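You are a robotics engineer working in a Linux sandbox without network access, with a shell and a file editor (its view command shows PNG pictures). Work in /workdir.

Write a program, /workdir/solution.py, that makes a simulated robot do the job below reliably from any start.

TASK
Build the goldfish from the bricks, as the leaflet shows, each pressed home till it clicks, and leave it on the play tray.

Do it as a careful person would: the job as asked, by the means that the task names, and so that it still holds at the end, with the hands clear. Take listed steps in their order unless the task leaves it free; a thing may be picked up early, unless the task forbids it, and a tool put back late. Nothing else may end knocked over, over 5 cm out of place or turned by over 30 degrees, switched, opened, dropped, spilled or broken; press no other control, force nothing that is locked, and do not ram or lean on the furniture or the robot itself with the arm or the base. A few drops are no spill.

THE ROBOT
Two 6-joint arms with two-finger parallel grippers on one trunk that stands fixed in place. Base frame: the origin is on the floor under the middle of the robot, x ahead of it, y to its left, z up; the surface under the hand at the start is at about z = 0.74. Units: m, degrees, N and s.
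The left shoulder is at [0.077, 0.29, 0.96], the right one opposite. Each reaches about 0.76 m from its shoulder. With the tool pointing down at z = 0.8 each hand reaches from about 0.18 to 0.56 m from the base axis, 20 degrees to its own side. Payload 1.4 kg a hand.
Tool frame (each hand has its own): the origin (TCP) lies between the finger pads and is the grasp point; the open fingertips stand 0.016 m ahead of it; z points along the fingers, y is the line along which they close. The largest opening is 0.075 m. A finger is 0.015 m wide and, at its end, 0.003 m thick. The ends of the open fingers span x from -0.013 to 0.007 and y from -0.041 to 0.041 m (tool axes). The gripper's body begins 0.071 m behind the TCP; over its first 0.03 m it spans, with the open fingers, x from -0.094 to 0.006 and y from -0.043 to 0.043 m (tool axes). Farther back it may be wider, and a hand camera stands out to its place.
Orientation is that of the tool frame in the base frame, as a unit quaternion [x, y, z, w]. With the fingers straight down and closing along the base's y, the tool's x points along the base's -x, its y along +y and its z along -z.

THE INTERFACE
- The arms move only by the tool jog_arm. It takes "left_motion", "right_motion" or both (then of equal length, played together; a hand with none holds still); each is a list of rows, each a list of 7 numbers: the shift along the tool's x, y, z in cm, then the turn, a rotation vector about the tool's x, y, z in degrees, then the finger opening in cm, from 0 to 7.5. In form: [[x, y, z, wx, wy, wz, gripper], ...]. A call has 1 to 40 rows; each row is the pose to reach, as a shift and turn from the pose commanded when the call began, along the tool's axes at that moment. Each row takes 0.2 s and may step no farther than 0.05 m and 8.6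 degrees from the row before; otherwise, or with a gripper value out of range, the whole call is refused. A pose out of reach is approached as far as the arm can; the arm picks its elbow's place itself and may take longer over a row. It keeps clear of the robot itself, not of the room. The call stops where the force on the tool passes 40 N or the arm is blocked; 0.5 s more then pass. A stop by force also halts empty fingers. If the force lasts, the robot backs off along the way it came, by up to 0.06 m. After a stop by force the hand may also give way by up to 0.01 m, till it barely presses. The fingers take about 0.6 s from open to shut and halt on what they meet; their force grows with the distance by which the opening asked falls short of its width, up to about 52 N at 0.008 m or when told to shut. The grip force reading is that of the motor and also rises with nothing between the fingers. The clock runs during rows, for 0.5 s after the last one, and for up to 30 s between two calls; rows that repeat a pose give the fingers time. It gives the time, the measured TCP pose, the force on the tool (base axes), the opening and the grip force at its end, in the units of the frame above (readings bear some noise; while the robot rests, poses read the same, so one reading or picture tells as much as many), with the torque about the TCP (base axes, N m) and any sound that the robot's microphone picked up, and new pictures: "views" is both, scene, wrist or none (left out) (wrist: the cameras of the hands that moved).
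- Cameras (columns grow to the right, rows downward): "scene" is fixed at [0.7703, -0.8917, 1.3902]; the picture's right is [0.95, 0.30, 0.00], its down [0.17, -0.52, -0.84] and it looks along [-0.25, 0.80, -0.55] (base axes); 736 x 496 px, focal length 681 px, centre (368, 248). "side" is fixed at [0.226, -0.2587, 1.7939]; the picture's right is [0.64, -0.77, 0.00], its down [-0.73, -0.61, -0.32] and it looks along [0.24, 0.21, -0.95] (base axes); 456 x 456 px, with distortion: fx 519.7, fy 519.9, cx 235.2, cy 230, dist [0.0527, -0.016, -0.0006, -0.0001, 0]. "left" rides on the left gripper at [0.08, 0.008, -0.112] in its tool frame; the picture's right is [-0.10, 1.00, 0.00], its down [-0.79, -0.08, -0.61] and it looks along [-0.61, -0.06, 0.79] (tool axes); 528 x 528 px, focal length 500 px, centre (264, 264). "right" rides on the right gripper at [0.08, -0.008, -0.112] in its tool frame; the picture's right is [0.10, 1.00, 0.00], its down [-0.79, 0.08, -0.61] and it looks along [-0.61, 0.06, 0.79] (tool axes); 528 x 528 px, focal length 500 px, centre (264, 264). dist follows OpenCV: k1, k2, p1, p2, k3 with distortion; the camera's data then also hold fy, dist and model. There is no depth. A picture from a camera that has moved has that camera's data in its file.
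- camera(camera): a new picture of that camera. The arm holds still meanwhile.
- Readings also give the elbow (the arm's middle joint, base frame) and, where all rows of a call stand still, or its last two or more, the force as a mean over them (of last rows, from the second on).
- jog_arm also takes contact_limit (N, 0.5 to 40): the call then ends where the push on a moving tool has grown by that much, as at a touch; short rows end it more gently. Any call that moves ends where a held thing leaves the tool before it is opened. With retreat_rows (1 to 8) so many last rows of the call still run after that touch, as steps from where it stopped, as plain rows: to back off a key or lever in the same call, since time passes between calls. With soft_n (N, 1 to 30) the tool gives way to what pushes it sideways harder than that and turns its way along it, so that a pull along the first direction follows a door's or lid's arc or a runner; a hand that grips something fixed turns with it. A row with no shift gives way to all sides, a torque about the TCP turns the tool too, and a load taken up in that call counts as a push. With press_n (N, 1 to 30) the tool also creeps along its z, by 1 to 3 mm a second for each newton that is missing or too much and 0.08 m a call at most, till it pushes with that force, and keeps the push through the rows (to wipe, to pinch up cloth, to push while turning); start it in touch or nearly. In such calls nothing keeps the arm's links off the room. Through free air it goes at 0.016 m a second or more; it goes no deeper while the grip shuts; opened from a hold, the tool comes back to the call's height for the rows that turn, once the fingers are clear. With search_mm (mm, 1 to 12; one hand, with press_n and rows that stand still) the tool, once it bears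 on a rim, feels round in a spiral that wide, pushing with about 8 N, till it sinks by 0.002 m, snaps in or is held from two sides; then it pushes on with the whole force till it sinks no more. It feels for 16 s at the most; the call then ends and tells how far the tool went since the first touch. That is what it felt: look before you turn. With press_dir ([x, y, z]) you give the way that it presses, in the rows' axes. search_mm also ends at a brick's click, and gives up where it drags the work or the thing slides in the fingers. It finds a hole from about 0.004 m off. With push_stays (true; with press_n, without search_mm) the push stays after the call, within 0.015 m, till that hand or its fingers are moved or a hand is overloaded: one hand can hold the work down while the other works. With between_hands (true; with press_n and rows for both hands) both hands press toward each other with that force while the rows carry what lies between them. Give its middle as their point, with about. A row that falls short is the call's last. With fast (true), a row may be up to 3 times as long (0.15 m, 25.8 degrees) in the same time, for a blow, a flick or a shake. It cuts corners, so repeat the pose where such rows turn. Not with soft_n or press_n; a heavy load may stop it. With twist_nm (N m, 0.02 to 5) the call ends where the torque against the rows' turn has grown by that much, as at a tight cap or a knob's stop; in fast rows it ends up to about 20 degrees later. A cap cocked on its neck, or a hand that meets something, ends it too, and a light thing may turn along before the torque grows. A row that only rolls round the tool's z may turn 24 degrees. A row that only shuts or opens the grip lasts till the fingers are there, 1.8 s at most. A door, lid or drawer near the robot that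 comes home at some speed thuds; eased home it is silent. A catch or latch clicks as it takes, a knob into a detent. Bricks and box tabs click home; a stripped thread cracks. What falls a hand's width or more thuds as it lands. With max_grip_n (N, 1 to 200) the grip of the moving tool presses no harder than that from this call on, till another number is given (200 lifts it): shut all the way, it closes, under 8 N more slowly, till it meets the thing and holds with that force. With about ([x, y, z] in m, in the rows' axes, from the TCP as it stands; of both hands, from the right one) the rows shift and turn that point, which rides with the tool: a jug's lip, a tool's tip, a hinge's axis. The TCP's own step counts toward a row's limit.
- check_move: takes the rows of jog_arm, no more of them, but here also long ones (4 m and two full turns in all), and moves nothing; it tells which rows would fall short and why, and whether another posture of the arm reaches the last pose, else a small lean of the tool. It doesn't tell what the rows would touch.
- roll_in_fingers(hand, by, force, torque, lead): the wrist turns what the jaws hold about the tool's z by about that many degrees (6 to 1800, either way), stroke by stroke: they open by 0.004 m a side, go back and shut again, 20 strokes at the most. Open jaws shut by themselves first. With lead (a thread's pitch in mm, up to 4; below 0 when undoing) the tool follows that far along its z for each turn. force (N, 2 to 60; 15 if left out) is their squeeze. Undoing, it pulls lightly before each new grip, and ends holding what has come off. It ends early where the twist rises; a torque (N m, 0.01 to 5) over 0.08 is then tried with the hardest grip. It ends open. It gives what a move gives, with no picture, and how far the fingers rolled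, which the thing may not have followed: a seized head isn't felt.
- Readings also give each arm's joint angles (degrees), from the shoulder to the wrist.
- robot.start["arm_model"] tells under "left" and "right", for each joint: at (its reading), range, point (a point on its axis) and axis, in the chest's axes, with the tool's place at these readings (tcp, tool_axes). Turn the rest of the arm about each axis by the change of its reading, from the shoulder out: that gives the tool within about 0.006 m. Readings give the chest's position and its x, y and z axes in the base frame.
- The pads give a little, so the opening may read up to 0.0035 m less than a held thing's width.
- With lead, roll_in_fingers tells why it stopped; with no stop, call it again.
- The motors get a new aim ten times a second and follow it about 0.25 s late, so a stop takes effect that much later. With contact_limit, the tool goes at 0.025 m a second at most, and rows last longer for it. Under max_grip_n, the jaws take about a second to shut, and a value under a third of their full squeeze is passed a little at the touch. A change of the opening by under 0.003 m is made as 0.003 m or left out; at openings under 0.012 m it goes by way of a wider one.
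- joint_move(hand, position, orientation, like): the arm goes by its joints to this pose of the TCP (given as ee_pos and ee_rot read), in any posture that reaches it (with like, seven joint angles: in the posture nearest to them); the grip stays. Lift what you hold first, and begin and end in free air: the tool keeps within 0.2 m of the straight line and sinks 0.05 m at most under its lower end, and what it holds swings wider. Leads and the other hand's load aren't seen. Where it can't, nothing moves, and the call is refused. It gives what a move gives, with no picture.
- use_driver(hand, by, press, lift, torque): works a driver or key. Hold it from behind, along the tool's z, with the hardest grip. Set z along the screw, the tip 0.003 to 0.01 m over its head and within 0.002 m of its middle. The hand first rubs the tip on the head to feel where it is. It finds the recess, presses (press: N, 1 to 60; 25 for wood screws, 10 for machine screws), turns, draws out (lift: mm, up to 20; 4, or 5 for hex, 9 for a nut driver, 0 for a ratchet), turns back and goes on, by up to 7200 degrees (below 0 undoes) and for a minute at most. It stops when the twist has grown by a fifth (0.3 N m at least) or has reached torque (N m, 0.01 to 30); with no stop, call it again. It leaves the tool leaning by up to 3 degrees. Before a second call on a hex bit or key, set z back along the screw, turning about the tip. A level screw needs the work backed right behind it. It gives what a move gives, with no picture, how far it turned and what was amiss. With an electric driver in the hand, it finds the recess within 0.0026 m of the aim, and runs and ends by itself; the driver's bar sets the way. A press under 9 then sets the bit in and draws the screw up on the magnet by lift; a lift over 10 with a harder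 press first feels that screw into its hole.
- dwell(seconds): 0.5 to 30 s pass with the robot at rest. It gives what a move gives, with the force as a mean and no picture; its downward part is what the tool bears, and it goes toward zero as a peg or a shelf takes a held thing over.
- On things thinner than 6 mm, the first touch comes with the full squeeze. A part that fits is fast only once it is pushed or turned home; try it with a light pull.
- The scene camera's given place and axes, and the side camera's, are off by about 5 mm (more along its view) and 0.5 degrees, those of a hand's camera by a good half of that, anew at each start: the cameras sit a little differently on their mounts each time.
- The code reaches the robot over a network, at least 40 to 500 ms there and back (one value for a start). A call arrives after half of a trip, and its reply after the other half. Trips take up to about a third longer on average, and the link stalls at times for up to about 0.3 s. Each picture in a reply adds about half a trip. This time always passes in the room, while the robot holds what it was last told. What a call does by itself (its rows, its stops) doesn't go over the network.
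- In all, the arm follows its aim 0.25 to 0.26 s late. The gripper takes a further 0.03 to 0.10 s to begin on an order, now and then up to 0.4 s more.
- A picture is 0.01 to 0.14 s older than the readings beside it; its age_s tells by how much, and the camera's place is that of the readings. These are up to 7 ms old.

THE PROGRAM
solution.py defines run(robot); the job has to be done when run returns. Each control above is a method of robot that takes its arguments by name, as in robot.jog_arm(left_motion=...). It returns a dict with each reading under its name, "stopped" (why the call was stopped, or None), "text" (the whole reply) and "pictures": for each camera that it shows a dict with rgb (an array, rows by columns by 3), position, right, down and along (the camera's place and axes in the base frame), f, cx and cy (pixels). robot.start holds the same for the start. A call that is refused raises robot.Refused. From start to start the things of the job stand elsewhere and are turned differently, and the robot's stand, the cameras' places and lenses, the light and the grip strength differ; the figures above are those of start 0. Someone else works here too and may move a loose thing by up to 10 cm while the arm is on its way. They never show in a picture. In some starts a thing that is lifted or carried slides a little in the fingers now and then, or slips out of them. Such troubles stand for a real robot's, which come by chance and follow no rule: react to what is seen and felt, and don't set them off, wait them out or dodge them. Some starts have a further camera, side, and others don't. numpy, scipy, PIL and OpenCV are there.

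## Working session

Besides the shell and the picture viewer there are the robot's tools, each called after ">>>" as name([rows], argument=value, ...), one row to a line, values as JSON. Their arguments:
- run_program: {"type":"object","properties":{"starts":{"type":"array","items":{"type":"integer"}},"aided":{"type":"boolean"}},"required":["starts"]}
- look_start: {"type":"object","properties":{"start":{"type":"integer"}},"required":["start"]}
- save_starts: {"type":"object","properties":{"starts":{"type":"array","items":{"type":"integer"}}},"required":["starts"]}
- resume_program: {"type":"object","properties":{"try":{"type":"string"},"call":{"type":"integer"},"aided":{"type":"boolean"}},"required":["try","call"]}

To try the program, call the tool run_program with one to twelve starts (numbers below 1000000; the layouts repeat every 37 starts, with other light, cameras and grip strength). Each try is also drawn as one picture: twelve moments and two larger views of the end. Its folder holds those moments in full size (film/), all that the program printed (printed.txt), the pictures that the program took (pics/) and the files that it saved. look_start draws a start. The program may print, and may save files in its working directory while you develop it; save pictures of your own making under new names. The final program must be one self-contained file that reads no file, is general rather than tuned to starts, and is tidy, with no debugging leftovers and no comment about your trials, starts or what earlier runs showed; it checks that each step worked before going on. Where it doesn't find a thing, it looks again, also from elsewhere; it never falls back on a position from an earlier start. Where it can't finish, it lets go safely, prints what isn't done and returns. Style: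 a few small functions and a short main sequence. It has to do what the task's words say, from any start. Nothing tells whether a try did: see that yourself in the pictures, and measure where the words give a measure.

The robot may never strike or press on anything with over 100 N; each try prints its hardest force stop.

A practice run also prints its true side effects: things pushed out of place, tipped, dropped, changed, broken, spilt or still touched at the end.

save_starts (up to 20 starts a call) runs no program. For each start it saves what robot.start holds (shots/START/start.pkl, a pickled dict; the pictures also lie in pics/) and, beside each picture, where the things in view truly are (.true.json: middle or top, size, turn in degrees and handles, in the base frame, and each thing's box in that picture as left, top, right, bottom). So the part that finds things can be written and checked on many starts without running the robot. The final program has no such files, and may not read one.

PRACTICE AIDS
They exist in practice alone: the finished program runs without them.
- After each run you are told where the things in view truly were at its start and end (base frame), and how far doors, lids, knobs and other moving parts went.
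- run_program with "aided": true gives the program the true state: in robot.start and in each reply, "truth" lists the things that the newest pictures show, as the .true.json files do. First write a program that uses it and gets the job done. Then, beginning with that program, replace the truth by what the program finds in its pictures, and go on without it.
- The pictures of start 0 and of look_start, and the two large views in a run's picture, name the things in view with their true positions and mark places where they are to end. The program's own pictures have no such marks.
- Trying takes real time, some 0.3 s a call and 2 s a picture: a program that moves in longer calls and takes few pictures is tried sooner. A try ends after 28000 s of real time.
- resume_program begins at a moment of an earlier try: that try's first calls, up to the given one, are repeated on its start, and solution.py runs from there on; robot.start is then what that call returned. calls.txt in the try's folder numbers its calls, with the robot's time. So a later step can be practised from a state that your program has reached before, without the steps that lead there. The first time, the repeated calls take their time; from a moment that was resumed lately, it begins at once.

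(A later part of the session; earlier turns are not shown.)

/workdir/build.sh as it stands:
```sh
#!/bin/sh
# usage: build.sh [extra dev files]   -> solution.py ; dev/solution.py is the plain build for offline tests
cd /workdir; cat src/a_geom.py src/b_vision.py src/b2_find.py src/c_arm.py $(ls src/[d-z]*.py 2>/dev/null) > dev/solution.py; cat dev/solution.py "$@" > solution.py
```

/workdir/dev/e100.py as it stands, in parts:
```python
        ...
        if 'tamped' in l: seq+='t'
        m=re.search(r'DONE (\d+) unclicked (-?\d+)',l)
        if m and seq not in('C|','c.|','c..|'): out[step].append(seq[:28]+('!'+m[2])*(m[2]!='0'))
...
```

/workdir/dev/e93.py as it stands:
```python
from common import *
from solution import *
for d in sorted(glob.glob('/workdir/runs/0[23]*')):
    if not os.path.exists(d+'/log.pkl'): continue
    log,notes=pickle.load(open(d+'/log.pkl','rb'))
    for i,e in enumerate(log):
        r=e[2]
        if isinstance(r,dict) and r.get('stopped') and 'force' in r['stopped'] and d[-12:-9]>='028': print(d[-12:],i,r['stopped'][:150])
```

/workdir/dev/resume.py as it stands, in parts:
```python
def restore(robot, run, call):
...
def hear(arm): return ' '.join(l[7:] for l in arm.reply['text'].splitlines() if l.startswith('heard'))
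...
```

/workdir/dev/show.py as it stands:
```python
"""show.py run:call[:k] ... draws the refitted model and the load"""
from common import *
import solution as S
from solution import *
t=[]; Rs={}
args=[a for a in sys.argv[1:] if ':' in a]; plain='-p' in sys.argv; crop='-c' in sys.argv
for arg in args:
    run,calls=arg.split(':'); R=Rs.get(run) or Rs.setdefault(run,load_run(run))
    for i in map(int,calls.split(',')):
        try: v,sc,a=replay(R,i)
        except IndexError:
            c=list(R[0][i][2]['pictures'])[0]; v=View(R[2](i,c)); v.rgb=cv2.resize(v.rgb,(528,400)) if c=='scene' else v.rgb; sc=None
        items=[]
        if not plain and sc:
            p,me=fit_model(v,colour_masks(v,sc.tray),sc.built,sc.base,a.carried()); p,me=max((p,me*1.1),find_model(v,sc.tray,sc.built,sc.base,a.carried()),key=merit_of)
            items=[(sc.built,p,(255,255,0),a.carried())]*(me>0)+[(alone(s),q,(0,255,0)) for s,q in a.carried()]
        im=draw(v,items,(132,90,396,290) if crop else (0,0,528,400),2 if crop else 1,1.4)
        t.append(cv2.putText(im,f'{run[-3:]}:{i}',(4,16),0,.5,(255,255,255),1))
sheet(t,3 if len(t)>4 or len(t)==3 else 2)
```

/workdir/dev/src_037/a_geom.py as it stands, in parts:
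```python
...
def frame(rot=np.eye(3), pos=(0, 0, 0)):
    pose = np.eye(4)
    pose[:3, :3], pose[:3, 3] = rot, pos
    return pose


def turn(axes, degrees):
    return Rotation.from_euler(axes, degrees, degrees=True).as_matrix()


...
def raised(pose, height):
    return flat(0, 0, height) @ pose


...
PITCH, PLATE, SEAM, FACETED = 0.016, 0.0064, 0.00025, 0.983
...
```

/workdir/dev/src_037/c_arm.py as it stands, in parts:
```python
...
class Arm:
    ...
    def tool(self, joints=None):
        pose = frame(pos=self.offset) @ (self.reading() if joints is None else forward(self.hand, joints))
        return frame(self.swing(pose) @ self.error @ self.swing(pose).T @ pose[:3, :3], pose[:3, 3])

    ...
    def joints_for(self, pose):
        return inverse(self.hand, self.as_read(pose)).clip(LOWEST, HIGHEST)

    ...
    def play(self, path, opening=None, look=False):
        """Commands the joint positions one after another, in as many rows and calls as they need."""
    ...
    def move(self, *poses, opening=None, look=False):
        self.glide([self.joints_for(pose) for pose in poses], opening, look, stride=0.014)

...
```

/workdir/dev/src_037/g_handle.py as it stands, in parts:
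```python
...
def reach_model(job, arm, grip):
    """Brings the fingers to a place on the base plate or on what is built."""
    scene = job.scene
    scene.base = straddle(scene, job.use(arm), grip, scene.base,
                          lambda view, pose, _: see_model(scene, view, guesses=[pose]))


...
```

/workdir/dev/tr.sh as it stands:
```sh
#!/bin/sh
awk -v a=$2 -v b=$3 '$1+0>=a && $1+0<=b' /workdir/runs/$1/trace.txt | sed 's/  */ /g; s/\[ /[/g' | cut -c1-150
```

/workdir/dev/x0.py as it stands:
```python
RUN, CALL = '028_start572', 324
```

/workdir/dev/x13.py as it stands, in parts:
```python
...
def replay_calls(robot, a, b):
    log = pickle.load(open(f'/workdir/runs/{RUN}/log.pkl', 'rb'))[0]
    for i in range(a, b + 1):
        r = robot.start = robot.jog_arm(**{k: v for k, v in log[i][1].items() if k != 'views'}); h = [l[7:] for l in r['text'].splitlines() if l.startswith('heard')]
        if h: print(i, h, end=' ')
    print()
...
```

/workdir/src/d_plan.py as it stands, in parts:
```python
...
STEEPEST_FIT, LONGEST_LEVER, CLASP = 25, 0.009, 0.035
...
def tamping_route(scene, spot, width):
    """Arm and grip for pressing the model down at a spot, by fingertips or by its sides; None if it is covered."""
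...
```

>>> run_program(starts=[742,743,744,746,749,750,756,758,759,761,775,776])

```text
start 742: the program ran to its end; ended at 880 s after 386 calls; force stops 0; side effects: none; picture: runs/044_start742/film.png
truly, at the start (base frame, m): play tray top [0.501, -0.027, 0.744], turned 94.0 degrees; blue base plate middle [0.567, -0.02, 0.749], turned -84.0 degrees; light blue two-by-three brick middle [0.417, -0.054, 0.756], turned 94.0 degrees; green round brick middle [0.588, 0.119, 0.756], turned 96.0 degrees; white two-by-four building plate middle [0.558, -0.285, 0.749], turned 98.0 degrees; green round plate middle [0.526, 0.118, 0.749], turned -84.0 degrees; orange two-by-four brick middle [0.498, -0.291, 0.756], turned -84.0 degrees; orange two-by-three brick middle [0.46, 0.181, 0.756], turned -83.0 degrees; yellow two-by-four building plate middle [0.521, 0.197, 0.749], turned -85.0 degrees; orange two-by-three building plate middle [0.422, -0.131, 0.749], turned 94.0 degrees; orange two-by-four building plate middle [0.436, -0.293, 0.749], turned 95.0 degrees; orange two-by-two brick middle [0.582, 0.185, 0.756], turned 92.0 degrees; orange two-by-two sloped brick middle [0.467, 0.115, 0.756], turned 93.0 degrees; red two-by-two sloped brick middle [0.55, -0.209, 0.756], turned -88.0 degrees; white one-by-two brick middle [0.63, -0.299, 0.756], turned 91.0 degrees; black round brick middle [0.626, -0.242, 0.756], turned -83.0 degrees
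truly, at the end (base frame, m): play tray top [0.501, -0.026, 0.744], turned 94.0 degrees; blue base plate middle [0.495, -0.029, 0.749], turned -84.0 degrees; light blue two-by-three brick middle [0.496, -0.037, 0.762], turned 96.0 degrees; green round brick middle [0.49, 0.019, 0.762], turned 96.0 degrees; white two-by-four building plate middle [0.495, -0.029, 0.775], turned -84.0 degrees; green round plate middle [0.49, 0.019, 0.775], turned 6.0 degrees; orange two-by-four brick middle [0.492, 0.003, 0.788], turned -84.0 degrees; orange two-by-three brick middle [0.497, -0.053, 0.788], turned -84.0 degrees; yellow two-by-four building plate middle [0.495, -0.029, 0.801], turned -174.0 degrees; orange two-by-three building plate middle [0.499, -0.069, 0.8], turned 96.0 degrees; orange two-by-four building plate middle [0.49, 0.019, 0.801], turned -84.0 degrees; orange two-by-two brick middle [0.495, -0.029, 0.813], turned 6.0 degrees; orange two-by-two sloped brick middle [0.492, 0.003, 0.813], turned 96.0 degrees; red two-by-two sloped brick middle [0.489, 0.035, 0.813], turned -84.0 degrees; white one-by-two brick middle [0.498, -0.053, 0.813], turned -174.0 degrees; black round brick middle [0.491, -0.07, 0.813], turned -122.0 degrees
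The goldfish is built.
real time 1362 in calls 1238 calls 387 pictures 298 clock 880.3
BUILT 17

start 743: the program ran to its end; ended at 950 s after 400 calls; force stops 1, the hardest at 40 N; side effects: none; picture: runs/044_start743/film.png
truly, at the start (base frame, m): play tray top [0.448, -0.025, 0.744], turned -102.0 degrees; blue base plate middle [0.382, -0.012, 0.749], turned 79.0 degrees; light blue two-by-three brick middle [0.536, -0.023, 0.756], turned -103.0 degrees; green round brick middle [0.323, -0.139, 0.756], turned -101.0 degrees; white two-by-four building plate middle [0.468, 0.239, 0.749], turned -99.0 degrees; green round plate middle [0.382, -0.156, 0.749], turned 79.0 degrees; orange two-by-four brick middle [0.527, 0.227, 0.756], turned 79.0 degrees; orange two-by-three brick middle [0.427, -0.235, 0.756], turned 81.0 degrees; yellow two-by-four building plate middle [0.363, -0.233, 0.749], turned 78.0 degrees; orange two-by-three building plate middle [0.553, 0.052, 0.749], turned -103.0 degrees; orange two-by-four building plate middle [0.588, 0.211, 0.749], turned -102.0 degrees; orange two-by-two brick middle [0.309, -0.204, 0.756], turned -105.0 degrees; orange two-by-two sloped brick middle [0.439, -0.17, 0.756], turned -104.0 degrees; red two-by-two sloped brick middle [0.454, 0.163, 0.756], turned 75.0 degrees; white one-by-two brick middle [0.404, 0.273, 0.756], turned -105.0 degrees; black round brick middle [0.391, 0.217, 0.756], turned 80.0 degrees
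truly, at the end (base frame, m): play tray top [0.448, -0.025, 0.744], turned -102.0 degrees; blue base plate middle [0.377, -0.015, 0.749], turned 79.0 degrees; light blue two-by-three brick middle [0.376, -0.023, 0.762], turned -101.0 degrees; green round brick middle [0.387, 0.032, 0.762], turned -101.0 degrees; white two-by-four building plate middle [0.377, -0.015, 0.775], turned 78.0 degrees; green round plate middle [0.387, 0.032, 0.775], turned 79.0 degrees; orange two-by-four brick middle [0.384, 0.016, 0.788], turned 79.0 degrees; yellow two-by-four building plate middle [0.377, -0.015, 0.801], turned 168.0 degrees; orange two-by-three building plate middle [0.369, -0.054, 0.8], turned -102.0 degrees; orange two-by-four building plate middle [0.387, 0.032, 0.801], turned -101.0 degrees; orange two-by-two brick middle [0.377, -0.015, 0.813], turned -12.0 degrees; orange two-by-two sloped brick middle [0.371, -0.047, 0.833], turned -102.0 degrees; red two-by-two sloped brick middle [0.39, 0.048, 0.813], turned -101.0 degrees; white one-by-two brick middle [0.372, -0.039, 0.813], turned 169.0 degrees; black round brick middle [0.377, -0.056, 0.813], turned -49.0 degrees; black round brick middle [0.361, -0.053, 0.813], turned -117.0 degrees
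The goldfish is built.
real time 1450 in calls 1326 calls 401 pictures 303 clock 949.9
BUILT 17

start 744: the program ran to its end; ended at 1081 s after 481 calls; force stops 0; side effects: none; picture: runs/044_start744/film.png
truly, at the start (base frame, m): play tray top [0.516, -0.01, 0.744], turned -89.0 degrees; blue base plate middle [0.449, -0.012, 0.749], turned 92.0 degrees; light blue two-by-three brick middle [0.602, 0.012, 0.756], turned -90.0 degrees; green round brick middle [0.42, -0.15, 0.756], turned -88.0 degrees; white two-by-four building plate middle [0.476, 0.252, 0.749], turned -86.0 degrees; green round plate middle [0.482, -0.153, 0.749], turned 92.0 degrees; orange two-by-four brick middle [0.536, 0.254, 0.756], turned 92.0 degrees; orange two-by-three brick middle [0.543, -0.22, 0.756], turned 94.0 degrees; yellow two-by-four building plate middle [0.481, -0.232, 0.749], turned 91.0 degrees; orange two-by-three building plate middle [0.601, 0.089, 0.749], turned -90.0 degrees; orange two-by-four building plate middle [0.599, 0.251, 0.749], turned -89.0 degrees; orange two-by-two brick middle [0.421, -0.216, 0.756], turned -92.0 degrees; orange two-by-two sloped brick middle [0.54, -0.153, 0.756], turned -91.0 degrees; red two-by-two sloped brick middle [0.479, 0.175, 0.756], turned 88.0 degrees; white one-by-two brick middle [0.406, 0.27, 0.756], turned -92.0 degrees; black round brick middle [0.406, 0.213, 0.756], turned 93.0 degrees
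truly, at the end (base frame, m): play tray top [0.516, -0.01, 0.744], turned -89.0 degrees; blue base plate middle [0.446, -0.009, 0.749], turned 93.0 degrees; light blue two-by-three brick middle [0.446, -0.001, 0.762], turned -87.0 degrees; green round brick middle [0.448, -0.057, 0.762], turned -87.0 degrees; white two-by-four building plate middle [0.446, -0.009, 0.775], turned -88.0 degrees; green round plate middle [0.448, -0.057, 0.775], turned -178.0 degrees; orange two-by-four brick middle [0.448, -0.041, 0.788], turned -87.0 degrees; orange two-by-three brick middle [0.445, 0.015, 0.788], turned 93.0 degrees; yellow two-by-four building plate middle [0.446, -0.009, 0.801], turned -178.0 degrees; orange two-by-three building plate middle [0.444, 0.031, 0.8], turned -87.0 degrees; orange two-by-four building plate middle [0.448, -0.057, 0.801], turned -87.0 degrees; orange two-by-two brick middle [0.446, -0.009, 0.814], turned -88.0 degrees; orange two-by-two sloped brick middle [0.448, -0.041, 0.813], turned -87.0 degrees; red two-by-two sloped brick middle [0.449, -0.073, 0.813], turned 93.0 degrees; white one-by-two brick middle [0.445, 0.015, 0.813], turned -177.0 degrees; black round brick middle [0.452, 0.031, 0.813], turned 3.0 degrees
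Setback: the orange 2x4 plate can't be fetched from where it seems to lie
The goldfish is built.
real time 1711 in calls 1561 calls 482 pictures 383 clock 1080.6
BUILT 17

start 746: the program ran to its end; ended at 1086 s after 466 calls; force stops 0; side effects: none; picture: runs/044_start746/film.png
truly, at the start (base frame, m): play tray top [0.513, 0.015, 0.744], turned 84.0 degrees; blue base plate middle [0.58, 0.009, 0.749], turned -95.0 degrees; light blue two-by-three brick middle [0.426, 0.003, 0.756], turned 84.0 degrees; green round brick middle [0.625, 0.143, 0.756], turned 86.0 degrees; white two-by-four building plate middle [0.524, -0.25, 0.749], turned 87.0 degrees; green round plate middle [0.564, 0.152, 0.749], turned -94.0 degrees; orange two-by-four brick middle [0.464, -0.245, 0.756], turned -94.0 degrees; orange two-by-three brick middle [0.51, 0.226, 0.756], turned -93.0 degrees; yellow two-by-four building plate middle [0.573, 0.231, 0.749], turned -95.0 degrees; orange two-by-three building plate middle [0.418, -0.075, 0.749], turned 83.0 degrees; orange two-by-four building plate middle [0.402, -0.236, 0.749], turned 85.0 degrees; orange two-by-two brick middle [0.631, 0.209, 0.756], turned 82.0 degrees; orange two-by-two sloped brick middle [0.506, 0.159, 0.756], turned 83.0 degrees; red two-by-two sloped brick middle [0.53, -0.173, 0.756], turned -98.0 degrees; white one-by-two brick middle [0.592, -0.277, 0.756], turned 81.0 degrees; black round brick middle [0.598, -0.22, 0.756], turned -94.0 degrees
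truly, at the end (base frame, m): play tray top [0.514, 0.015, 0.744], turned 84.0 degrees; blue base plate middle [0.508, -0.044, 0.749], turned -82.0 degrees; light blue two-by-three brick middle [0.509, -0.052, 0.762], turned 98.0 degrees; green round brick middle [0.501, 0.004, 0.762], turned 98.0 degrees; white two-by-four building plate middle [0.508, -0.044, 0.775], turned 98.0 degrees; green round plate middle [0.501, 0.004, 0.775], turned -82.0 degrees; orange two-by-four brick middle [0.503, -0.012, 0.788], turned -82.0 degrees; orange two-by-three brick middle [0.511, -0.068, 0.788], turned -82.0 degrees; yellow two-by-four building plate middle [0.508, -0.044, 0.801], turned 8.0 degrees; orange two-by-three building plate middle [0.514, -0.084, 0.8], turned 98.0 degrees; orange two-by-four building plate middle [0.501, 0.004, 0.801], turned 98.0 degrees; orange two-by-two brick middle [0.508, -0.044, 0.814], turned 98.0 degrees; orange two-by-two sloped brick middle [0.503, -0.012, 0.813], turned 99.0 degrees; red two-by-two sloped brick middle [0.499, 0.019, 0.813], turned -82.0 degrees; white one-by-two brick middle [0.511, -0.068, 0.813], turned -172.0 degrees; black round brick middle [0.522, -0.083, 0.813], turned 72.0 degrees
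The goldfish is built.
real time 1729 in calls 1587 calls 467 pictures 356 clock 1086.2
BUILT 17

start 749: the program ran to its end; ended at 1689 s after 676 calls; force stops 0; side effects: none; picture: runs/044_start749/film.png
truly, at the start (base frame, m): play tray top [0.534, 0.034, 0.744], turned -97.0 degrees; blue base plate middle [0.467, 0.041, 0.749], turned 84.0 degrees; light blue two-by-three brick middle [0.622, 0.044, 0.756], turned -97.0 degrees; green round brick middle [0.42, -0.092, 0.756], turned -95.0 degrees; white two-by-four building plate middle [0.528, 0.299, 0.749], turned -94.0 degrees; green round plate middle [0.481, -0.103, 0.749], turned 85.0 degrees; orange two-by-four brick middle [0.588, 0.293, 0.756], turned 85.0 degrees; orange two-by-three brick middle [0.534, -0.177, 0.756], turned 86.0 degrees; yellow two-by-four building plate middle [0.47, -0.181, 0.749], turned 84.0 degrees; orange two-by-three building plate middle [0.631, 0.122, 0.749], turned -98.0 degrees; orange two-by-four building plate middle [0.65, 0.283, 0.749], turned -96.0 degrees; orange two-by-two brick middle [0.413, -0.158, 0.756], turned -99.0 degrees; orange two-by-two sloped brick middle [0.539, -0.111, 0.756], turned -98.0 degrees; red two-by-two sloped brick middle [0.521, 0.222, 0.756], turned 81.0 degrees; white one-by-two brick middle [0.461, 0.327, 0.756], turned -100.0 degrees; black round brick middle [0.453, 0.27, 0.756], turned 85.0 degrees
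truly, at the end (base frame, m): play tray top [0.534, 0.035, 0.744], turned -97.0 degrees; blue base plate middle [0.46, 0.042, 0.749], turned 86.0 degrees; light blue two-by-three brick middle [0.459, 0.034, 0.762], turned 86.0 degrees; green round brick middle [0.463, 0.09, 0.762], turned -94.0 degrees; white two-by-four building plate middle [0.46, 0.042, 0.775], turned -94.0 degrees; green round plate middle [0.463, 0.09, 0.775], turned 176.0 degrees; orange two-by-four brick middle [0.462, 0.074, 0.788], turned 86.0 degrees; orange two-by-three brick middle [0.458, 0.018, 0.788], turned 86.0 degrees; yellow two-by-four building plate middle [0.46, 0.042, 0.801], turned 176.0 degrees; orange two-by-three building plate middle [0.457, 0.002, 0.801], turned 86.0 degrees; orange two-by-four building plate middle [0.463, 0.09, 0.801], turned 86.0 degrees; orange two-by-two brick middle [0.459, 0.042, 0.813], turned -4.0 degrees; orange two-by-two sloped brick middle [0.457, 0.01, 0.833], turned -94.0 degrees; red two-by-two sloped brick middle [0.464, 0.106, 0.813], turned -94.0 degrees; white one-by-two brick middle [0.458, 0.018, 0.813], turned 176.0 degrees; black round brick middle [0.465, 0.001, 0.813], turned -39.0 degrees
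Setback: the orange 2x2 sloped brick can't be fetched from where it seems to lie
All bricks are in place, but 1 of them weren't heard to click.
real time 2561 in calls 2368 calls 677 pictures 522 clock 1688.5
BUILT 17

start 750: the program ran to its end; ended at 1137 s after 474 calls; force stops 0; side effects: none; picture: runs/044_start750/film.png
truly, at the start (base frame, m): play tray top [0.482, 0.106, 0.744], turned 104.0 degrees; blue base plate middle [0.546, 0.123, 0.749], turned -75.0 degrees; light blue two-by-three brick middle [0.403, 0.066, 0.756], turned 103.0 degrees; green round brick middle [0.544, 0.264, 0.756], turned 105.0 degrees; white two-by-four building plate middle [0.58, -0.14, 0.749], turned 107.0 degrees; green round plate middle [0.483, 0.253, 0.749], turned -74.0 degrees; orange two-by-four brick middle [0.522, -0.155, 0.756], turned -75.0 degrees; orange two-by-three brick middle [0.408, 0.304, 0.756], turned -73.0 degrees; yellow two-by-four building plate middle [0.466, 0.331, 0.749], turned -76.0 degrees; orange two-by-three building plate middle [0.421, -0.01, 0.749], turned 103.0 degrees; orange two-by-four building plate middle [0.461, -0.167, 0.749], turned 104.0 degrees; orange two-by-two brick middle [0.528, 0.328, 0.756], turned 101.0 degrees; orange two-by-two sloped brick middle [0.426, 0.24, 0.756], turned 102.0 degrees; red two-by-two sloped brick middle [0.56, -0.065, 0.756], turned -79.0 degrees; white one-by-two brick middle [0.653, -0.142, 0.756], turned 101.0 degrees; black round brick middle [0.64, -0.086, 0.756], turned -74.0 degrees
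truly, at the end (base frame, m): play tray top [0.482, 0.107, 0.744], turned 104.0 degrees; blue base plate middle [0.488, 0.134, 0.749], turned -95.0 degrees; light blue two-by-three brick middle [0.487, 0.126, 0.762], turned 85.0 degrees; green round brick middle [0.492, 0.182, 0.762], turned 85.0 degrees; white two-by-four building plate middle [0.488, 0.134, 0.775], turned 84.0 degrees; green round plate middle [0.492, 0.182, 0.775], turned -5.0 degrees; orange two-by-four brick middle [0.491, 0.166, 0.788], turned 85.0 degrees; orange two-by-three brick middle [0.485, 0.11, 0.788], turned -96.0 degrees; yellow two-by-four building plate middle [0.488, 0.134, 0.801], turned 174.0 degrees; orange two-by-three building plate middle [0.484, 0.094, 0.8], turned 84.0 degrees; orange two-by-four building plate middle [0.492, 0.182, 0.801], turned 84.0 degrees; orange two-by-two brick middle [0.488, 0.134, 0.813], turned -96.0 degrees; orange two-by-two sloped brick middle [0.491, 0.166, 0.813], turned 84.0 degrees; red two-by-two sloped brick middle [0.494, 0.198, 0.813], turned -95.0 degrees; white one-by-two brick middle [0.485, 0.11, 0.813], turned -6.0 degrees; black round brick middle [0.492, 0.093, 0.813], turned -72.0 degrees
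The goldfish is built.
real time 1670 in calls 1530 calls 475 pictures 351 clock 1136.8
BUILT 17

start 756: the program ran to its end; ended at 900 s after 374 calls; force stops 0; side effects: none; picture: runs/044_start756/film.png
truly, at the start (base frame, m): play tray top [0.498, 0.066, 0.744], turned -82.0 degrees; blue base plate middle [0.432, 0.056, 0.749], turned 99.0 degrees; light blue two-by-three brick middle [0.58, 0.099, 0.756], turned -82.0 degrees; green round brick middle [0.421, -0.085, 0.756], turned -80.0 degrees; white two-by-four building plate middle [0.424, 0.321, 0.749], turned -79.0 degrees; green round plate middle [0.483, -0.079, 0.749], turned 100.0 degrees; orange two-by-four brick middle [0.484, 0.331, 0.756], turned 100.0 degrees; orange two-by-three brick middle [0.553, -0.138, 0.756], turned 101.0 degrees; yellow two-by-four building plate middle [0.492, -0.158, 0.749], turned 99.0 degrees; orange two-by-three building plate middle [0.57, 0.176, 0.749], turned -83.0 degrees; orange two-by-four building plate middle [0.546, 0.337, 0.749], turned -81.0 degrees; orange two-by-two brick middle [0.431, -0.15, 0.756], turned -84.0 degrees; orange two-by-two sloped brick middle [0.541, -0.072, 0.756], turned -83.0 degrees; red two-by-two sloped brick middle [0.437, 0.245, 0.756], turned 95.0 degrees; white one-by-two brick middle [0.352, 0.33, 0.756], turned -85.0 degrees; black round brick middle [0.36, 0.273, 0.756], turned 100.0 degrees
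truly, at the end (base frame, m): play tray top [0.499, 0.066, 0.744], turned -82.0 degrees; blue base plate middle [0.427, 0.052, 0.749], turned 98.0 degrees; light blue two-by-three brick middle [0.428, 0.044, 0.762], turned -82.0 degrees; green round brick middle [0.42, 0.099, 0.762], turned -82.0 degrees; white two-by-four building plate middle [0.427, 0.052, 0.775], turned 98.0 degrees; green round plate middle [0.42, 0.099, 0.775], turned 8.0 degrees; orange two-by-four brick middle [0.422, 0.083, 0.788], turned 98.0 degrees; orange two-by-three brick middle [0.431, 0.028, 0.788], turned -82.0 degrees; yellow two-by-four building plate middle [0.427, 0.052, 0.801], turned -172.0 degrees; orange two-by-three building plate middle [0.433, 0.012, 0.801], turned -82.0 degrees; orange two-by-four building plate middle [0.42, 0.099, 0.801], turned 98.0 degrees; orange two-by-two brick middle [0.427, 0.052, 0.813], turned -82.0 degrees; orange two-by-two sloped brick middle [0.432, 0.02, 0.833], turned -82.0 degrees; red two-by-two sloped brick middle [0.418, 0.115, 0.813], turned -82.0 degrees; white one-by-two brick middle [0.431, 0.028, 0.813], turned -172.0 degrees; black round brick middle [0.425, 0.011, 0.813], turned 99.0 degrees
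The goldfish is built.
real time 1450 in calls 1344 calls 375 pictures 285 clock 900.1
BUILT 17

start 758: the program ran to its end; ended at 1105 s after 439 calls; force stops 0; side effects: none; picture: runs/044_start758/film.png
truly, at the start (base frame, m): play tray top [0.517, 0.003, 0.744], turned 91.0 degrees; blue base plate middle [0.584, 0.005, 0.749], turned -88.0 degrees; light blue two-by-three brick middle [0.432, -0.019, 0.756], turned 90.0 degrees; green round brick middle [0.614, 0.143, 0.756], turned 92.0 degrees; white two-by-four building plate middle [0.557, -0.259, 0.749], turned 94.0 degrees; green round plate middle [0.552, 0.145, 0.749], turned -88.0 degrees; orange two-by-four brick middle [0.497, -0.261, 0.756], turned -88.0 degrees; orange two-by-three brick middle [0.49, 0.213, 0.756], turned -86.0 degrees; yellow two-by-four building plate middle [0.553, 0.225, 0.749], turned -89.0 degrees; orange two-by-three building plate middle [0.432, -0.096, 0.749], turned 90.0 degrees; orange two-by-four building plate middle [0.434, -0.258, 0.749], turned 91.0 degrees; orange two-by-two brick middle [0.612, 0.209, 0.756], turned 88.0 degrees; orange two-by-two sloped brick middle [0.493, 0.146, 0.756], turned 89.0 degrees; red two-by-two sloped brick middle [0.554, -0.182, 0.756], turned -92.0 degrees; white one-by-two brick middle [0.627, -0.278, 0.756], turned 88.0 degrees; black round brick middle [0.627, -0.22, 0.756], turned -87.0 degrees
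truly, at the end (base frame, m): play tray top [0.518, 0.003, 0.744], turned 91.0 degrees; blue base plate middle [0.466, 0.028, 0.749], turned -99.0 degrees; light blue two-by-three brick middle [0.467, 0.036, 0.762], turned 81.0 degrees; green round brick middle [0.458, -0.019, 0.762], turned 81.0 degrees; white two-by-four building plate middle [0.466, 0.028, 0.775], turned 81.0 degrees; green round plate middle [0.458, -0.019, 0.775], turned -9.0 degrees; orange two-by-four brick middle [0.461, -0.004, 0.788], turned -99.0 degrees; orange two-by-three brick middle [0.47, 0.052, 0.788], turned -99.0 degrees; yellow two-by-four building plate middle [0.466, 0.028, 0.801], turned 171.0 degrees; orange two-by-three building plate middle [0.472, 0.067, 0.8], turned 81.0 degrees; orange two-by-four building plate middle [0.458, -0.019, 0.8], turned 81.0 degrees; orange two-by-two brick middle [0.466, 0.028, 0.813], turned -10.0 degrees; orange two-by-two sloped brick middle [0.471, 0.06, 0.832], turned 81.0 degrees; red two-by-two sloped brick middle [0.455, -0.035, 0.813], turned 80.0 degrees; white one-by-two brick middle [0.47, 0.052, 0.813], turned 171.0 degrees; black round brick middle [0.465, 0.069, 0.813], turned -67.0 degrees
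Setback: the red 2x3 sloped brick isn't where it was
The goldfish is built.
real time 1710 in calls 1561 calls 440 pictures 326 clock 1104.6
BUILT 17

start 759: the program ran to its end; ended at 1468 s after 563 calls; force stops 0; side effects: none; picture: runs/044_start759/film.png
truly, at the start (base frame, m): play tray top [0.518, -0.021, 0.744], turned 95.0 degrees; blue base plate middle [0.585, -0.014, 0.749], turned -84.0 degrees; light blue two-by-three brick middle [0.434, -0.048, 0.756], turned 94.0 degrees; green round brick middle [0.605, 0.125, 0.756], turned 96.0 degrees; white two-by-four building plate middle [0.577, -0.279, 0.749], turned 98.0 degrees; green round plate middle [0.543, 0.124, 0.749], turned -84.0 degrees; orange two-by-four brick middle [0.517, -0.285, 0.756], turned -84.0 degrees; orange two-by-three brick middle [0.477, 0.187, 0.756], turned -82.0 degrees; yellow two-by-four building plate middle [0.538, 0.203, 0.749], turned -85.0 degrees; orange two-by-three building plate middle [0.44, -0.126, 0.749], turned 94.0 degrees; orange two-by-four building plate middle [0.454, -0.287, 0.749], turned 95.0 degrees; orange two-by-two brick middle [0.599, 0.191, 0.756], turned 92.0 degrees; orange two-by-two sloped brick middle [0.484, 0.12, 0.756], turned 93.0 degrees; red two-by-two sloped brick middle [0.568, -0.203, 0.756], turned -88.0 degrees; white one-by-two brick middle [0.648, -0.293, 0.756], turned 92.0 degrees; black round brick middle [0.644, -0.236, 0.756], turned -83.0 degrees
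truly, at the end (base frame, m): play tray top [0.518, -0.02, 0.744], turned 95.0 degrees; blue base plate middle [0.519, -0.075, 0.749], turned -82.0 degrees; light blue two-by-three brick middle [0.52, -0.083, 0.762], turned 98.0 degrees; green round brick middle [0.513, -0.027, 0.762], turned 98.0 degrees; white two-by-four building plate middle [0.519, -0.075, 0.775], turned 98.0 degrees; green round plate middle [0.513, -0.027, 0.775], turned 8.0 degrees; orange two-by-four brick middle [0.515, -0.043, 0.788], turned 98.0 degrees; orange two-by-three brick middle [0.523, -0.099, 0.788], turned -82.0 degrees; yellow two-by-four building plate middle [0.519, -0.075, 0.801], turned 8.0 degrees; orange two-by-three building plate middle [0.525, -0.115, 0.8], turned -82.0 degrees; orange two-by-four building plate middle [0.513, -0.027, 0.801], turned 98.0 degrees; orange two-by-two brick middle [0.519, -0.075, 0.813], turned 98.0 degrees; orange two-by-two sloped brick middle [0.524, -0.107, 0.832], turned -82.0 degrees; red two-by-two sloped brick middle [0.51, -0.011, 0.813], turned -82.0 degrees; white one-by-two brick middle [0.523, -0.099, 0.813], turned -172.0 degrees; black round brick middle [0.533, -0.114, 0.813], turned 20.0 degrees
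The goldfish is built.
real time 2318 in calls 2172 calls 564 pictures 439 clock 1467.9
BUILT 17

start 761: the program ran to its end; ended at 1173 s after 440 calls; force stops 0; side effects: none; picture: runs/044_start761/film.png
truly, at the start (base frame, m): play tray top [0.487, -0.144, 0.744], turned -99.0 degrees; blue base plate middle [0.421, -0.134, 0.749], turned 82.0 degrees; light blue two-by-three brick middle [0.575, -0.137, 0.756], turned -100.0 degrees; green round brick middle [0.368, -0.265, 0.756], turned -98.0 degrees; white two-by-four building plate middle [0.491, 0.121, 0.749], turned -96.0 degrees; green round plate middle [0.429, -0.278, 0.749], turned 83.0 degrees; orange two-by-four brick middle [0.551, 0.113, 0.756], turned 82.0 degrees; orange two-by-three brick middle [0.478, -0.355, 0.756], turned 84.0 degrees; yellow two-by-four building plate middle [0.415, -0.356, 0.749], turned 81.0 degrees; orange two-by-three building plate middle [0.587, -0.06, 0.749], turned -100.0 degrees; orange two-by-four building plate middle [0.612, 0.1, 0.749], turned -98.0 degrees; orange two-by-two brick middle [0.358, -0.331, 0.756], turned -102.0 degrees; orange two-by-two sloped brick middle [0.486, -0.289, 0.756], turned -101.0 degrees; red two-by-two sloped brick middle [0.481, 0.045, 0.756], turned 78.0 degrees; white one-by-two brick middle [0.425, 0.152, 0.756], turned -102.0 degrees; black round brick middle [0.416, 0.095, 0.756], turned 83.0 degrees
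truly, at the end (base frame, m): play tray top [0.487, -0.144, 0.744], turned -99.0 degrees; blue base plate middle [0.415, -0.137, 0.749], turned 82.0 degrees; light blue two-by-three brick middle [0.416, -0.129, 0.762], turned -98.0 degrees; green round brick middle [0.409, -0.184, 0.762], turned -98.0 degrees; white two-by-four building plate middle [0.415, -0.137, 0.775], turned -98.0 degrees; green round plate middle [0.409, -0.184, 0.775], turned 172.0 degrees; orange two-by-four brick middle [0.411, -0.169, 0.788], turned 82.0 degrees; orange two-by-three brick middle [0.419, -0.113, 0.788], turned 82.0 degrees; yellow two-by-four building plate middle [0.415, -0.137, 0.801], turned 172.0 degrees; orange two-by-three building plate middle [0.421, -0.097, 0.8], turned 82.0 degrees; orange two-by-four building plate middle [0.409, -0.184, 0.801], turned -98.0 degrees; orange two-by-two brick middle [0.415, -0.137, 0.813], turned 82.0 degrees; orange two-by-two sloped brick middle [0.411, -0.169, 0.813], turned -98.0 degrees; red two-by-two sloped brick middle [0.407, -0.2, 0.813], turned 82.0 degrees; white one-by-two brick middle [0.418, -0.113, 0.813], turned 172.0 degrees; black round brick middle [0.429, -0.098, 0.813], turned 110.0 degrees
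Setback: the orange 2x2 sloped brick isn't where it was
The goldfish is built.
real time 1804 in calls 1657 calls 441 pictures 337 clock 1172.9
BUILT 17

start 775: the program ran to its end; ended at 1177 s after 472 calls; force stops 0; side effects: none; picture: runs/044_start775/film.png
truly, at the start (base frame, m): play tray top [0.545, 0.001, 0.744], turned -92.0 degrees; blue base plate middle [0.478, 0.001, 0.749], turned 90.0 degrees; light blue two-by-three brick middle [0.631, 0.019, 0.756], turned -92.0 degrees; green round brick middle [0.443, -0.136, 0.756], turned -90.0 degrees; white two-by-four building plate middle [0.514, 0.264, 0.749], turned -88.0 degrees; green round plate middle [0.505, -0.141, 0.749], turned 90.0 degrees; orange two-by-four brick middle [0.575, 0.263, 0.756], turned 90.0 degrees; orange two-by-three brick middle [0.564, -0.21, 0.756], turned 91.0 degrees; yellow two-by-four building plate middle [0.501, -0.22, 0.749], turned 89.0 degrees; orange two-by-three building plate middle [0.634, 0.097, 0.749], turned -92.0 degrees; orange two-by-four building plate middle [0.637, 0.259, 0.749], turned -91.0 degrees; orange two-by-two brick middle [0.442, -0.202, 0.756], turned -94.0 degrees; orange two-by-two sloped brick middle [0.564, -0.143, 0.756], turned -93.0 degrees; red two-by-two sloped brick middle [0.515, 0.187, 0.756], turned 86.0 degrees; white one-by-two brick middle [0.445, 0.285, 0.756], turned -94.0 degrees; black round brick middle [0.443, 0.228, 0.756], turned 91.0 degrees
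truly, at the end (base frame, m): play tray top [0.545, 0.001, 0.744], turned -92.0 degrees; blue base plate middle [0.476, 0.002, 0.749], turned 90.0 degrees; light blue two-by-three brick middle [0.476, 0.01, 0.762], turned -90.0 degrees; green round brick middle [0.476, -0.046, 0.762], turned -180.0 degrees; white two-by-four building plate middle [0.476, 0.002, 0.775], turned -90.0 degrees; green round plate middle [0.476, -0.046, 0.775], turned 1.0 degrees; orange two-by-four brick middle [0.476, -0.03, 0.788], turned 90.0 degrees; orange two-by-three brick middle [0.475, 0.026, 0.788], turned 90.0 degrees; yellow two-by-four building plate middle [0.476, 0.002, 0.801], turned -180.0 degrees; orange two-by-three building plate middle [0.475, 0.042, 0.8], turned -90.0 degrees; orange two-by-four building plate middle [0.476, -0.046, 0.801], turned -89.0 degrees; orange two-by-two brick middle [0.475, 0.002, 0.814], turned -90.0 degrees; orange two-by-two sloped brick middle [0.476, -0.03, 0.813], turned -89.0 degrees; red two-by-two sloped brick middle [0.476, -0.062, 0.814], turned 91.0 degrees; white one-by-two brick middle [0.475, 0.027, 0.813], turned -180.0 degrees; black round brick middle [0.467, 0.043, 0.813], turned 97.0 degrees
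The goldfish is built.
real time 1882 in calls 1724 calls 473 pictures 369 clock 1177.0
BUILT 17

start 776: the program ran to its end; ended at 1647 s after 679 calls; force stops 0; side effects: none; picture: runs/044_start776/film.png
truly, at the start (base frame, m): play tray top [0.555, -0.005, 0.744], turned -89.0 degrees; blue base plate middle [0.489, -0.008, 0.749], turned 92.0 degrees; light blue two-by-three brick middle [0.641, 0.018, 0.756], turned -89.0 degrees; green round brick middle [0.461, -0.146, 0.756], turned -87.0 degrees; white two-by-four building plate middle [0.512, 0.256, 0.749], turned -86.0 degrees; green round plate middle [0.523, -0.148, 0.749], turned 93.0 degrees; orange two-by-four brick middle [0.572, 0.259, 0.756], turned 93.0 degrees; orange two-by-three brick middle [0.585, -0.214, 0.756], turned 94.0 degrees; yellow two-by-four building plate middle [0.523, -0.227, 0.749], turned 92.0 degrees; orange two-by-three building plate middle [0.639, 0.095, 0.749], turned -90.0 degrees; orange two-by-four building plate middle [0.635, 0.258, 0.749], turned -88.0 degrees; orange two-by-two brick middle [0.463, -0.212, 0.756], turned -91.0 degrees; orange two-by-two sloped brick middle [0.581, -0.148, 0.756], turned -90.0 degrees; red two-by-two sloped brick middle [0.516, 0.179, 0.756], turned 89.0 degrees; white one-by-two brick middle [0.442, 0.274, 0.756], turned -92.0 degrees; black round brick middle [0.442, 0.217, 0.756], turned 94.0 degrees
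truly, at the end (base frame, m): play tray top [0.557, -0.006, 0.744], turned -89.0 degrees; blue base plate middle [0.5, -0.008, 0.749], turned 94.0 degrees; light blue two-by-three brick middle [0.499, 0.0, 0.762], turned -86.0 degrees; green round brick middle [0.503, -0.056, 0.762], turned 94.0 degrees; white two-by-four building plate middle [0.5, -0.008, 0.775], turned -86.0 degrees; green round plate middle [0.503, -0.056, 0.775], turned -176.0 degrees; orange two-by-four brick middle [0.502, -0.04, 0.788], turned 94.0 degrees; orange two-by-three brick middle [0.498, 0.016, 0.788], turned -86.0 degrees; yellow two-by-four building plate middle [0.5, -0.008, 0.801], turned -176.0 degrees; orange two-by-three building plate middle [0.497, 0.032, 0.8], turned -86.0 degrees; orange two-by-four building plate middle [0.503, -0.056, 0.801], turned -86.0 degrees; orange two-by-two brick middle [0.5, -0.008, 0.813], turned -86.0 degrees; orange two-by-two sloped brick middle [0.502, -0.04, 0.813], turned -86.0 degrees; red two-by-two sloped brick middle [0.505, -0.072, 0.814], turned 94.0 degrees; white one-by-two brick middle [0.498, 0.016, 0.813], turned -176.0 degrees; black round brick middle [0.489, 0.031, 0.813], turned -61.0 degrees
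Setback: the orange 2x4 plate can't be fetched from where it seems to lie
Setback: the fingers didn't get round the brick
Setback: the orange 2x4 plate isn't where it was
Setback: the orange 2x3 plate isn't where it was
Setback: the base plate isn't where it was
Setback: the orange 2x2 sloped brick isn't where it was
Setback: the base plate isn't where it was
The goldfish is built.
real time 2622 in calls 2362 calls 680 pictures 517 clock 1646.9
BUILT 17
```

```bash
cd /workdir && python dev/e100.py 044; for r in 044_start749; do echo == $r; grep -E "heard|tamped|DONE|STEP" runs/$r/trace.txt | awk '/STEP 10/{p=1} p' | sed -E 's/ +/ /g; s/merit.*//; s/unclicked /u/; s/heard: //' | tr '\n' '|' | cut -c1-2500; echo; done; cd dev; python e93.py 044
```

```text
2 .C|
4 .C|
5 .|
6 .C|×2 Cp|ct Cpc|
9 pC.......|tct
10 ...C|×3 .C| ..C| ........C| .....C| ....Cpc| ..........|ct Cp|ct
11 .C|×3
12 (CP).......|tct×2 c| ..C| ........|ct
13 .C| ..C| ......|ct c.p|ct (CP).C|
14 pC.|tct×3 pcpc|ttttct P(CC)p|tct
15 ..|ct×2 .C| (CP).|ct Cp|ct pcppC|cttct
16 .C|×3 ..........|ct P....C....|tttttttttttttt!1 ....C| ..........|tttttttct .....C|
17 ..C|×5 P...C...p|cct ...C|tttttttttttttt!1 .C| ..P..C..|ttct ..PC....|ct
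== 044_start749
212 STEP 10 orange 2x2 sloped brick|227 STEP 10 orange 2x2 sloped brick|245 click|248 DONE 10 u0 |248 STEP 11 orange 2x2 brick|264 click|267 DONE 11 u0 |267 STEP 12 red 2x2 sloped brick|283 click|286 DONE 12 u0 |286 STEP 13 white 1x2 brick|297 click|300 pop|304 click|306 tamped [6.5 3. ] 83 tip 22 u0|306 DONE 13 u0 |306 STEP 14 black 1x1 round brick|325 click|328 DONE 14 u0 |328 STEP 15 black 1x1 round brick|360 click|363 DONE 15 u0 |363 STEP 16 red 2x3 sloped brick|386 pop|391 click|406 tamped [5.5 3. ] 102 tip 22 u1|416 tamped [4.8 3. ] 84 clasp 22 u1|426 tamped [3.2 3. ] 65 clasp 22 u1|435 tamped [2. 3.] 74 tip 22 u1|443 tamped [7.5 2.5] 83 tip 22 u1|451 tamped [7.5 3.5] 82 tip 22 u1|459 tamped [0.5 3. ] 83 tip 14 u1|470 tamped [5.5 3. ] 102 tip 29 u1|480 tamped [4.8 3. ] 84 clasp 29 u1|491 tamped [3.2 3. ] 65 clasp 29 u1|500 tamped [2. 3.] 74 tip 22 u1|508 tamped [7.5 2.5] 83 tip 22 u1|517 tamped [7.5 3.5] 83 tip 22 u1|525 tamped [0.5 3. ] 83 tip 14 u1|525 DONE 16 u1 |525 STEP 17 orange 2x2 sloped brick|541 click|552 tamped [6.5 3. ] 103 tip 22 u1|562 tamped [6.8 3. ] 85 clasp 22 u1|571 tamped [5.5 3. ] 103 tip 22 u1|580 tamped [4.8 3. ] 86 clasp 22 u1|589 tamped [3.2 3. ] 66 clasp 22 u1|598 tamped [2. 3.] 75 tip 22 u1|608 tamped [0.5 3. ] 83 tip 14 u1|617 tamped [6.5 3. ] 102 tip 29 u1|627 tamped [6.8 3. ] 84 clasp 29 u1|636 tamped [5.5 3. ] 102 tip 29 u1|647 tamped [4.8 3. ] 84 clasp 29 u1|658 tamped [3.2 3. ] 65 clasp 29 u1|667 tamped [2. 3.] 74 tip 22 u1|675 tamped [0.5 3. ] 83 tip 14 u1|675 DONE 17 u1 |

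030_start581 93 stopped in row 5 (left hand): the force on the tool passed its limit at 40 N (the readings are from after the stop); the commanded pose is now the mea
030_start585 115 stopped in row 5 (left hand): the force on the tool passed its limit at 40 N (the readings are from after the stop); the commanded pose is now the mea
036_start626 730 stopped in row 9 (left hand): the force on the tool passed its limit at 40 N (the readings are from after the stop); the commanded pose is now the mea
036_start630 229 stopped in row 5 (left hand): the force on the tool passed its limit at 40 N (the readings are from after the stop); the commanded pose is now the mea
037_start671 120 stopped in row 5 (right hand): the force on the tool passed its limit at 40 N (the readings are from after the stop); the commanded pose is now the me
037_start702 430 stopped in row 5 (right hand): the force on the tool passed its limit at 108 N (the readings are from after the stop); the commanded pose is now the m
```

```bash
cd /workdir && dev/tr.sh 044_start749 363 400 | grep -vE "see |load"; cd dev; python show.py 044_start749:385,386,391,398 -p
```

```text
363 checked 0.61 0.24 0
363 DONE 15 unclicked 0 merit 0.62 clock 980.8 real 1386
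363 STEP 16 red 2x3 sloped brick
363 take red 2x3 sloped brick left yaw -270 tilt 30 tip [0. 0. 4.2] at [640.9 201.6 744. -97.9 0. ]
368 straddled [-0.13 1.29 -1.02 0.64 -0.03 -0.11]
370 held [-0.01 0.74 -0.41 -0.29 0.73 0.29] 0.57 0.0466
370 put_down [556.4 210.1 744. -94. 0. ]
374 take red 2x3 sloped brick left yaw -180 tilt 2 tip [0. 0. 7.21] at [557.4 212.5 744. -94.3 0. ]
377 straddled [-0.69 -0.53 -0.71 -0.04 -0.62 -0.19]
379 held [1.02 0.25 -0.37 0.87 -0.71 -0.54] 0.45 0.0306
380 find_model [460.6 42.9 742.1 -94.3 0.4] 0.5
380 level left [3.21 1.88 -0.74] [1.23 8.27 -0.9 ] [460.1 42.2 744. -94.3 0. ]
380 finish [-2.46 0.19 15.61 15.41 0.72 1.27] d -0.3 m 0.46 0.5 F -0.7
381 come_ne [-3.73 0.32 8.8 8.67 0.04 0.44] d -0.3 m 0.45 0.5 F -0.5
381 attempt aim 0.0 0.0 away [0. 0. 0.] side -1 q [-36. 52. 57. 67. -5. 57.]
382 line_up [-2.81 0.19 11.44 11.33 0.01 0.49] d -0.3 m 0.45 0.5 F 0.3
383 draw_in [-3.22 -0. 4.8 4.62 0.09 0.62] d -0.3 m 0.43 0.5 F 5.7
384 draw_in [-2.87 -0.15 4.6 4.28 0.16 1.14] d 0.07 m 0.42 0.5 F 3.8
385 draw_in [-0.21 0.23 3.12 2.8 -0.06 1.16] d 0.41 m 0.41 0.5 F 2.4
386 heard: pop
386 press_h [-0.23 -0.24 0.09 -0.02 -0.12 0.35] d 0.41 m 0.42 0.5 F 22.7
387 press_h [-0.11 -0.28 -0.07 -0.3 -0.22 0.74] d 0.41 m 0.44 0.51 F 26.9
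388 press_h [-0.11 -0.27 -0.12 -0.35 -0.28 0.71] d 0.41 m 0.45 0.5 F 28.5
389 press_h [-0.14 -0.31 -0.13 -0.36 -0.26 0.72] d 0.41 m 0.45 0.5 F 28.3
390 press_h [-0.1 -0.31 -0.22 -0.45 -0.31 0.69] d 0.41 m 0.45 0.5 F 27.9
391 heard: click
391 press_h [-0.18 -0.36 -0.19 -0.39 -0.26 0.64] d 0.41 m 0.46 0.5 F 29.3
392 press_h [-0.16 -0.29 -0.19 -0.36 -0.28 0.57] d 0.41 m 0.46 0.5 F 34.3
393 press_h [-0.09 -0.29 -0.16 -0.34 -0.32 0.59] d 0.41 m 0.47 0.5 F 33.2
394 press_h [-0.03 -0.28 -0.25 -0.42 -0.27 0.59] d 0.41 m 0.46 0.49 F 32.7
395 press_h [0. -0.27 -0.24 -0.38 -0.32 0.48] d 0.41 m 0.46 0.49 F 32.2
398 checked 0.57 0.27 1
400 straddled [-0.66 -1.5 -4.39 0.4 0.12 -0.19]
```

View /workdir/dev/v.png

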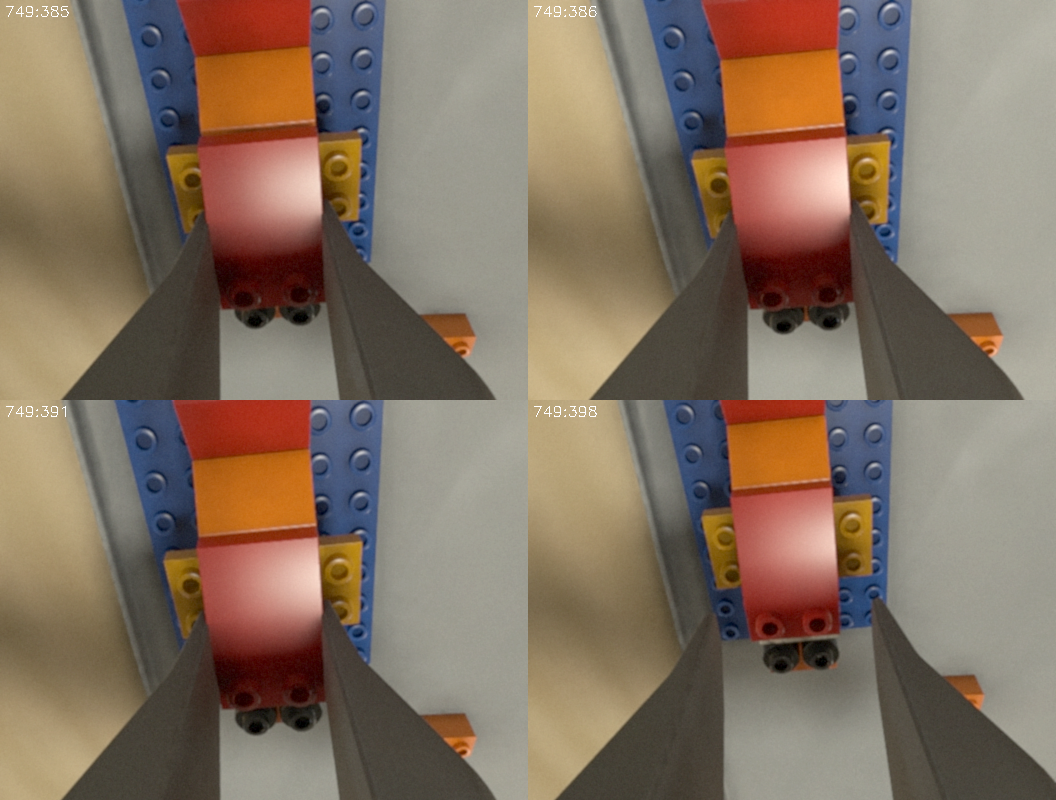

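```bash
cd /workdir && cat >> dev/x13.py <<'EOF'
def gauge(job, robot, name, n=60, col=3, z=5.5 * PLATE):
    sc = job.scene; route = None
    for c, zz in ((col, z), (2.3, 5.5 * PLATE), (3.2, 10 * PLATE), (6.8, 6 * PLATE)):
        route = route or tamping_route(sc, np.array([(c - 5) * PITCH, 0, zz]), CLASP)
    arm, grip = route; n0 = arm.clicks
    reach_model(job, arm, grip); arm.grip(0); t = arm.tool(); rng = np.random.default_rng(1); T = []
    arm.move(raised(t, 0.025))
    for k in range(n):
        p = frame(turn('zxy', rng.uniform(-1, 1, 3) * (8, 5, 5)) @ t[:3, :3], t[:3, 3] + (0, 0, 0.028) + rng.uniform(-1, 1, 3) * 0.006)
        arm.play([arm.joints_for(p)] * 3)
        if hear(arm): print(k, hear(arm), end=' ')
        T.append(robot.camera(camera=('scene', arm.hand)[k % 3 == 2])['truth'])
    pickle.dump(T, open(name + '.pkl', 'wb'))
    arm.move(raised(t, 0.02), raised(t, -0.002)); arm.grip(grip.wide); arm.move(raised(arm.tool(), 0.06), look=True)
    print('gauged', grip.tip * 1000, 'net', arm.clicks - n0)
EOF
cat > dev/x12.py <<'EOF'
RUN, CALL = '028_start566', 385
def _run(robot):
    replay_calls(robot, 373, 385)
    job = restore(robot, RUN, CALL); job.arm.adrift = True
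    gauge(job, robot, 'a', 120)
EOF
./build.sh dev/tap.py dev/trace.py dev/resume.py dev/x0.py dev/x13.py dev/x12.py
```

```text
(no output)
```

>>> resume_program(try="028_start566", call=372, aided=true)

```text
start 566: the program ran to its end; ended at 1356 s after 264 calls; force stops 0; side effects: none; picture: runs/045_start566/film.png
truly, at the start (base frame, m): play tray top [0.513, 0.205, 0.744], turned 92.0 degrees; blue base plate middle [0.58, 0.209, 0.749], turned -87.0 degrees; light blue two-by-three brick middle [0.428, 0.181, 0.756], turned 92.0 degrees; green round brick middle [0.606, 0.347, 0.756], turned 94.0 degrees; white two-by-four building plate middle [0.56, -0.056, 0.749], turned 95.0 degrees; green round plate middle [0.544, 0.348, 0.749], turned -86.0 degrees; orange two-by-four brick middle [0.5, -0.06, 0.756], turned -86.0 degrees; orange two-by-three brick middle [0.48, 0.413, 0.756], turned -85.0 degrees; yellow two-by-four building plate middle [0.542, 0.427, 0.749], turned -87.0 degrees; orange two-by-three building plate middle [0.431, 0.103, 0.749], turned 91.0 degrees; orange two-by-four building plate middle [0.437, -0.059, 0.749], turned 93.0 degrees; orange two-by-two brick middle [0.602, 0.413, 0.756], turned 90.0 degrees; orange two-by-two sloped brick middle [0.485, 0.347, 0.756], turned 91.0 degrees; red two-by-two sloped brick middle [0.555, 0.021, 0.756], turned -90.0 degrees; white one-by-two brick middle [0.631, -0.073, 0.756], turned 89.0 degrees; black round brick middle [0.63, -0.016, 0.756], turned -86.0 degrees
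truly, at the end (base frame, m): blue base plate middle [0.531, 0.207, 0.749], turned -107.0 degrees; light blue two-by-three brick middle [0.529, 0.199, 0.762], turned 73.0 degrees; orange two-by-three brick middle [0.524, 0.184, 0.788], turned 73.0 degrees; yellow two-by-four building plate middle [0.531, 0.207, 0.801], turned 163.0 degrees; orange two-by-three building plate middle [0.52, 0.169, 0.8], turned 73.0 degrees; orange two-by-two brick middle [0.531, 0.207, 0.813], turned 163.0 degrees; red two-by-two sloped brick middle [0.549, 0.268, 0.814], turned -107.0 degrees; white one-by-two brick middle [0.524, 0.184, 0.813], turned -17.0 degrees; black round brick middle [0.527, 0.166, 0.813], turned -97.0 degrees; black round brick middle [0.512, 0.171, 0.813], turned 170.0 degrees; orange two-by-two sloped brick middle [0.493, 0.019, 0.756], turned -88.0 degrees; red two-by-three sloped brick middle [0.533, 0.214, 0.833], turned 73.0 degrees; play tray middle [0.513, 0.205, 0.746], turned 92.0 degrees; goldfish leaflet middle [0.853, 0.17, 0.873], turned -71.0 degrees
379 ['pop'] 381 ['click'] 
gauged [-32.     0.    36.14] net 0
real time 932 in calls 930 calls 265 pictures 127 clock 1355.2
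BUILT 16
```

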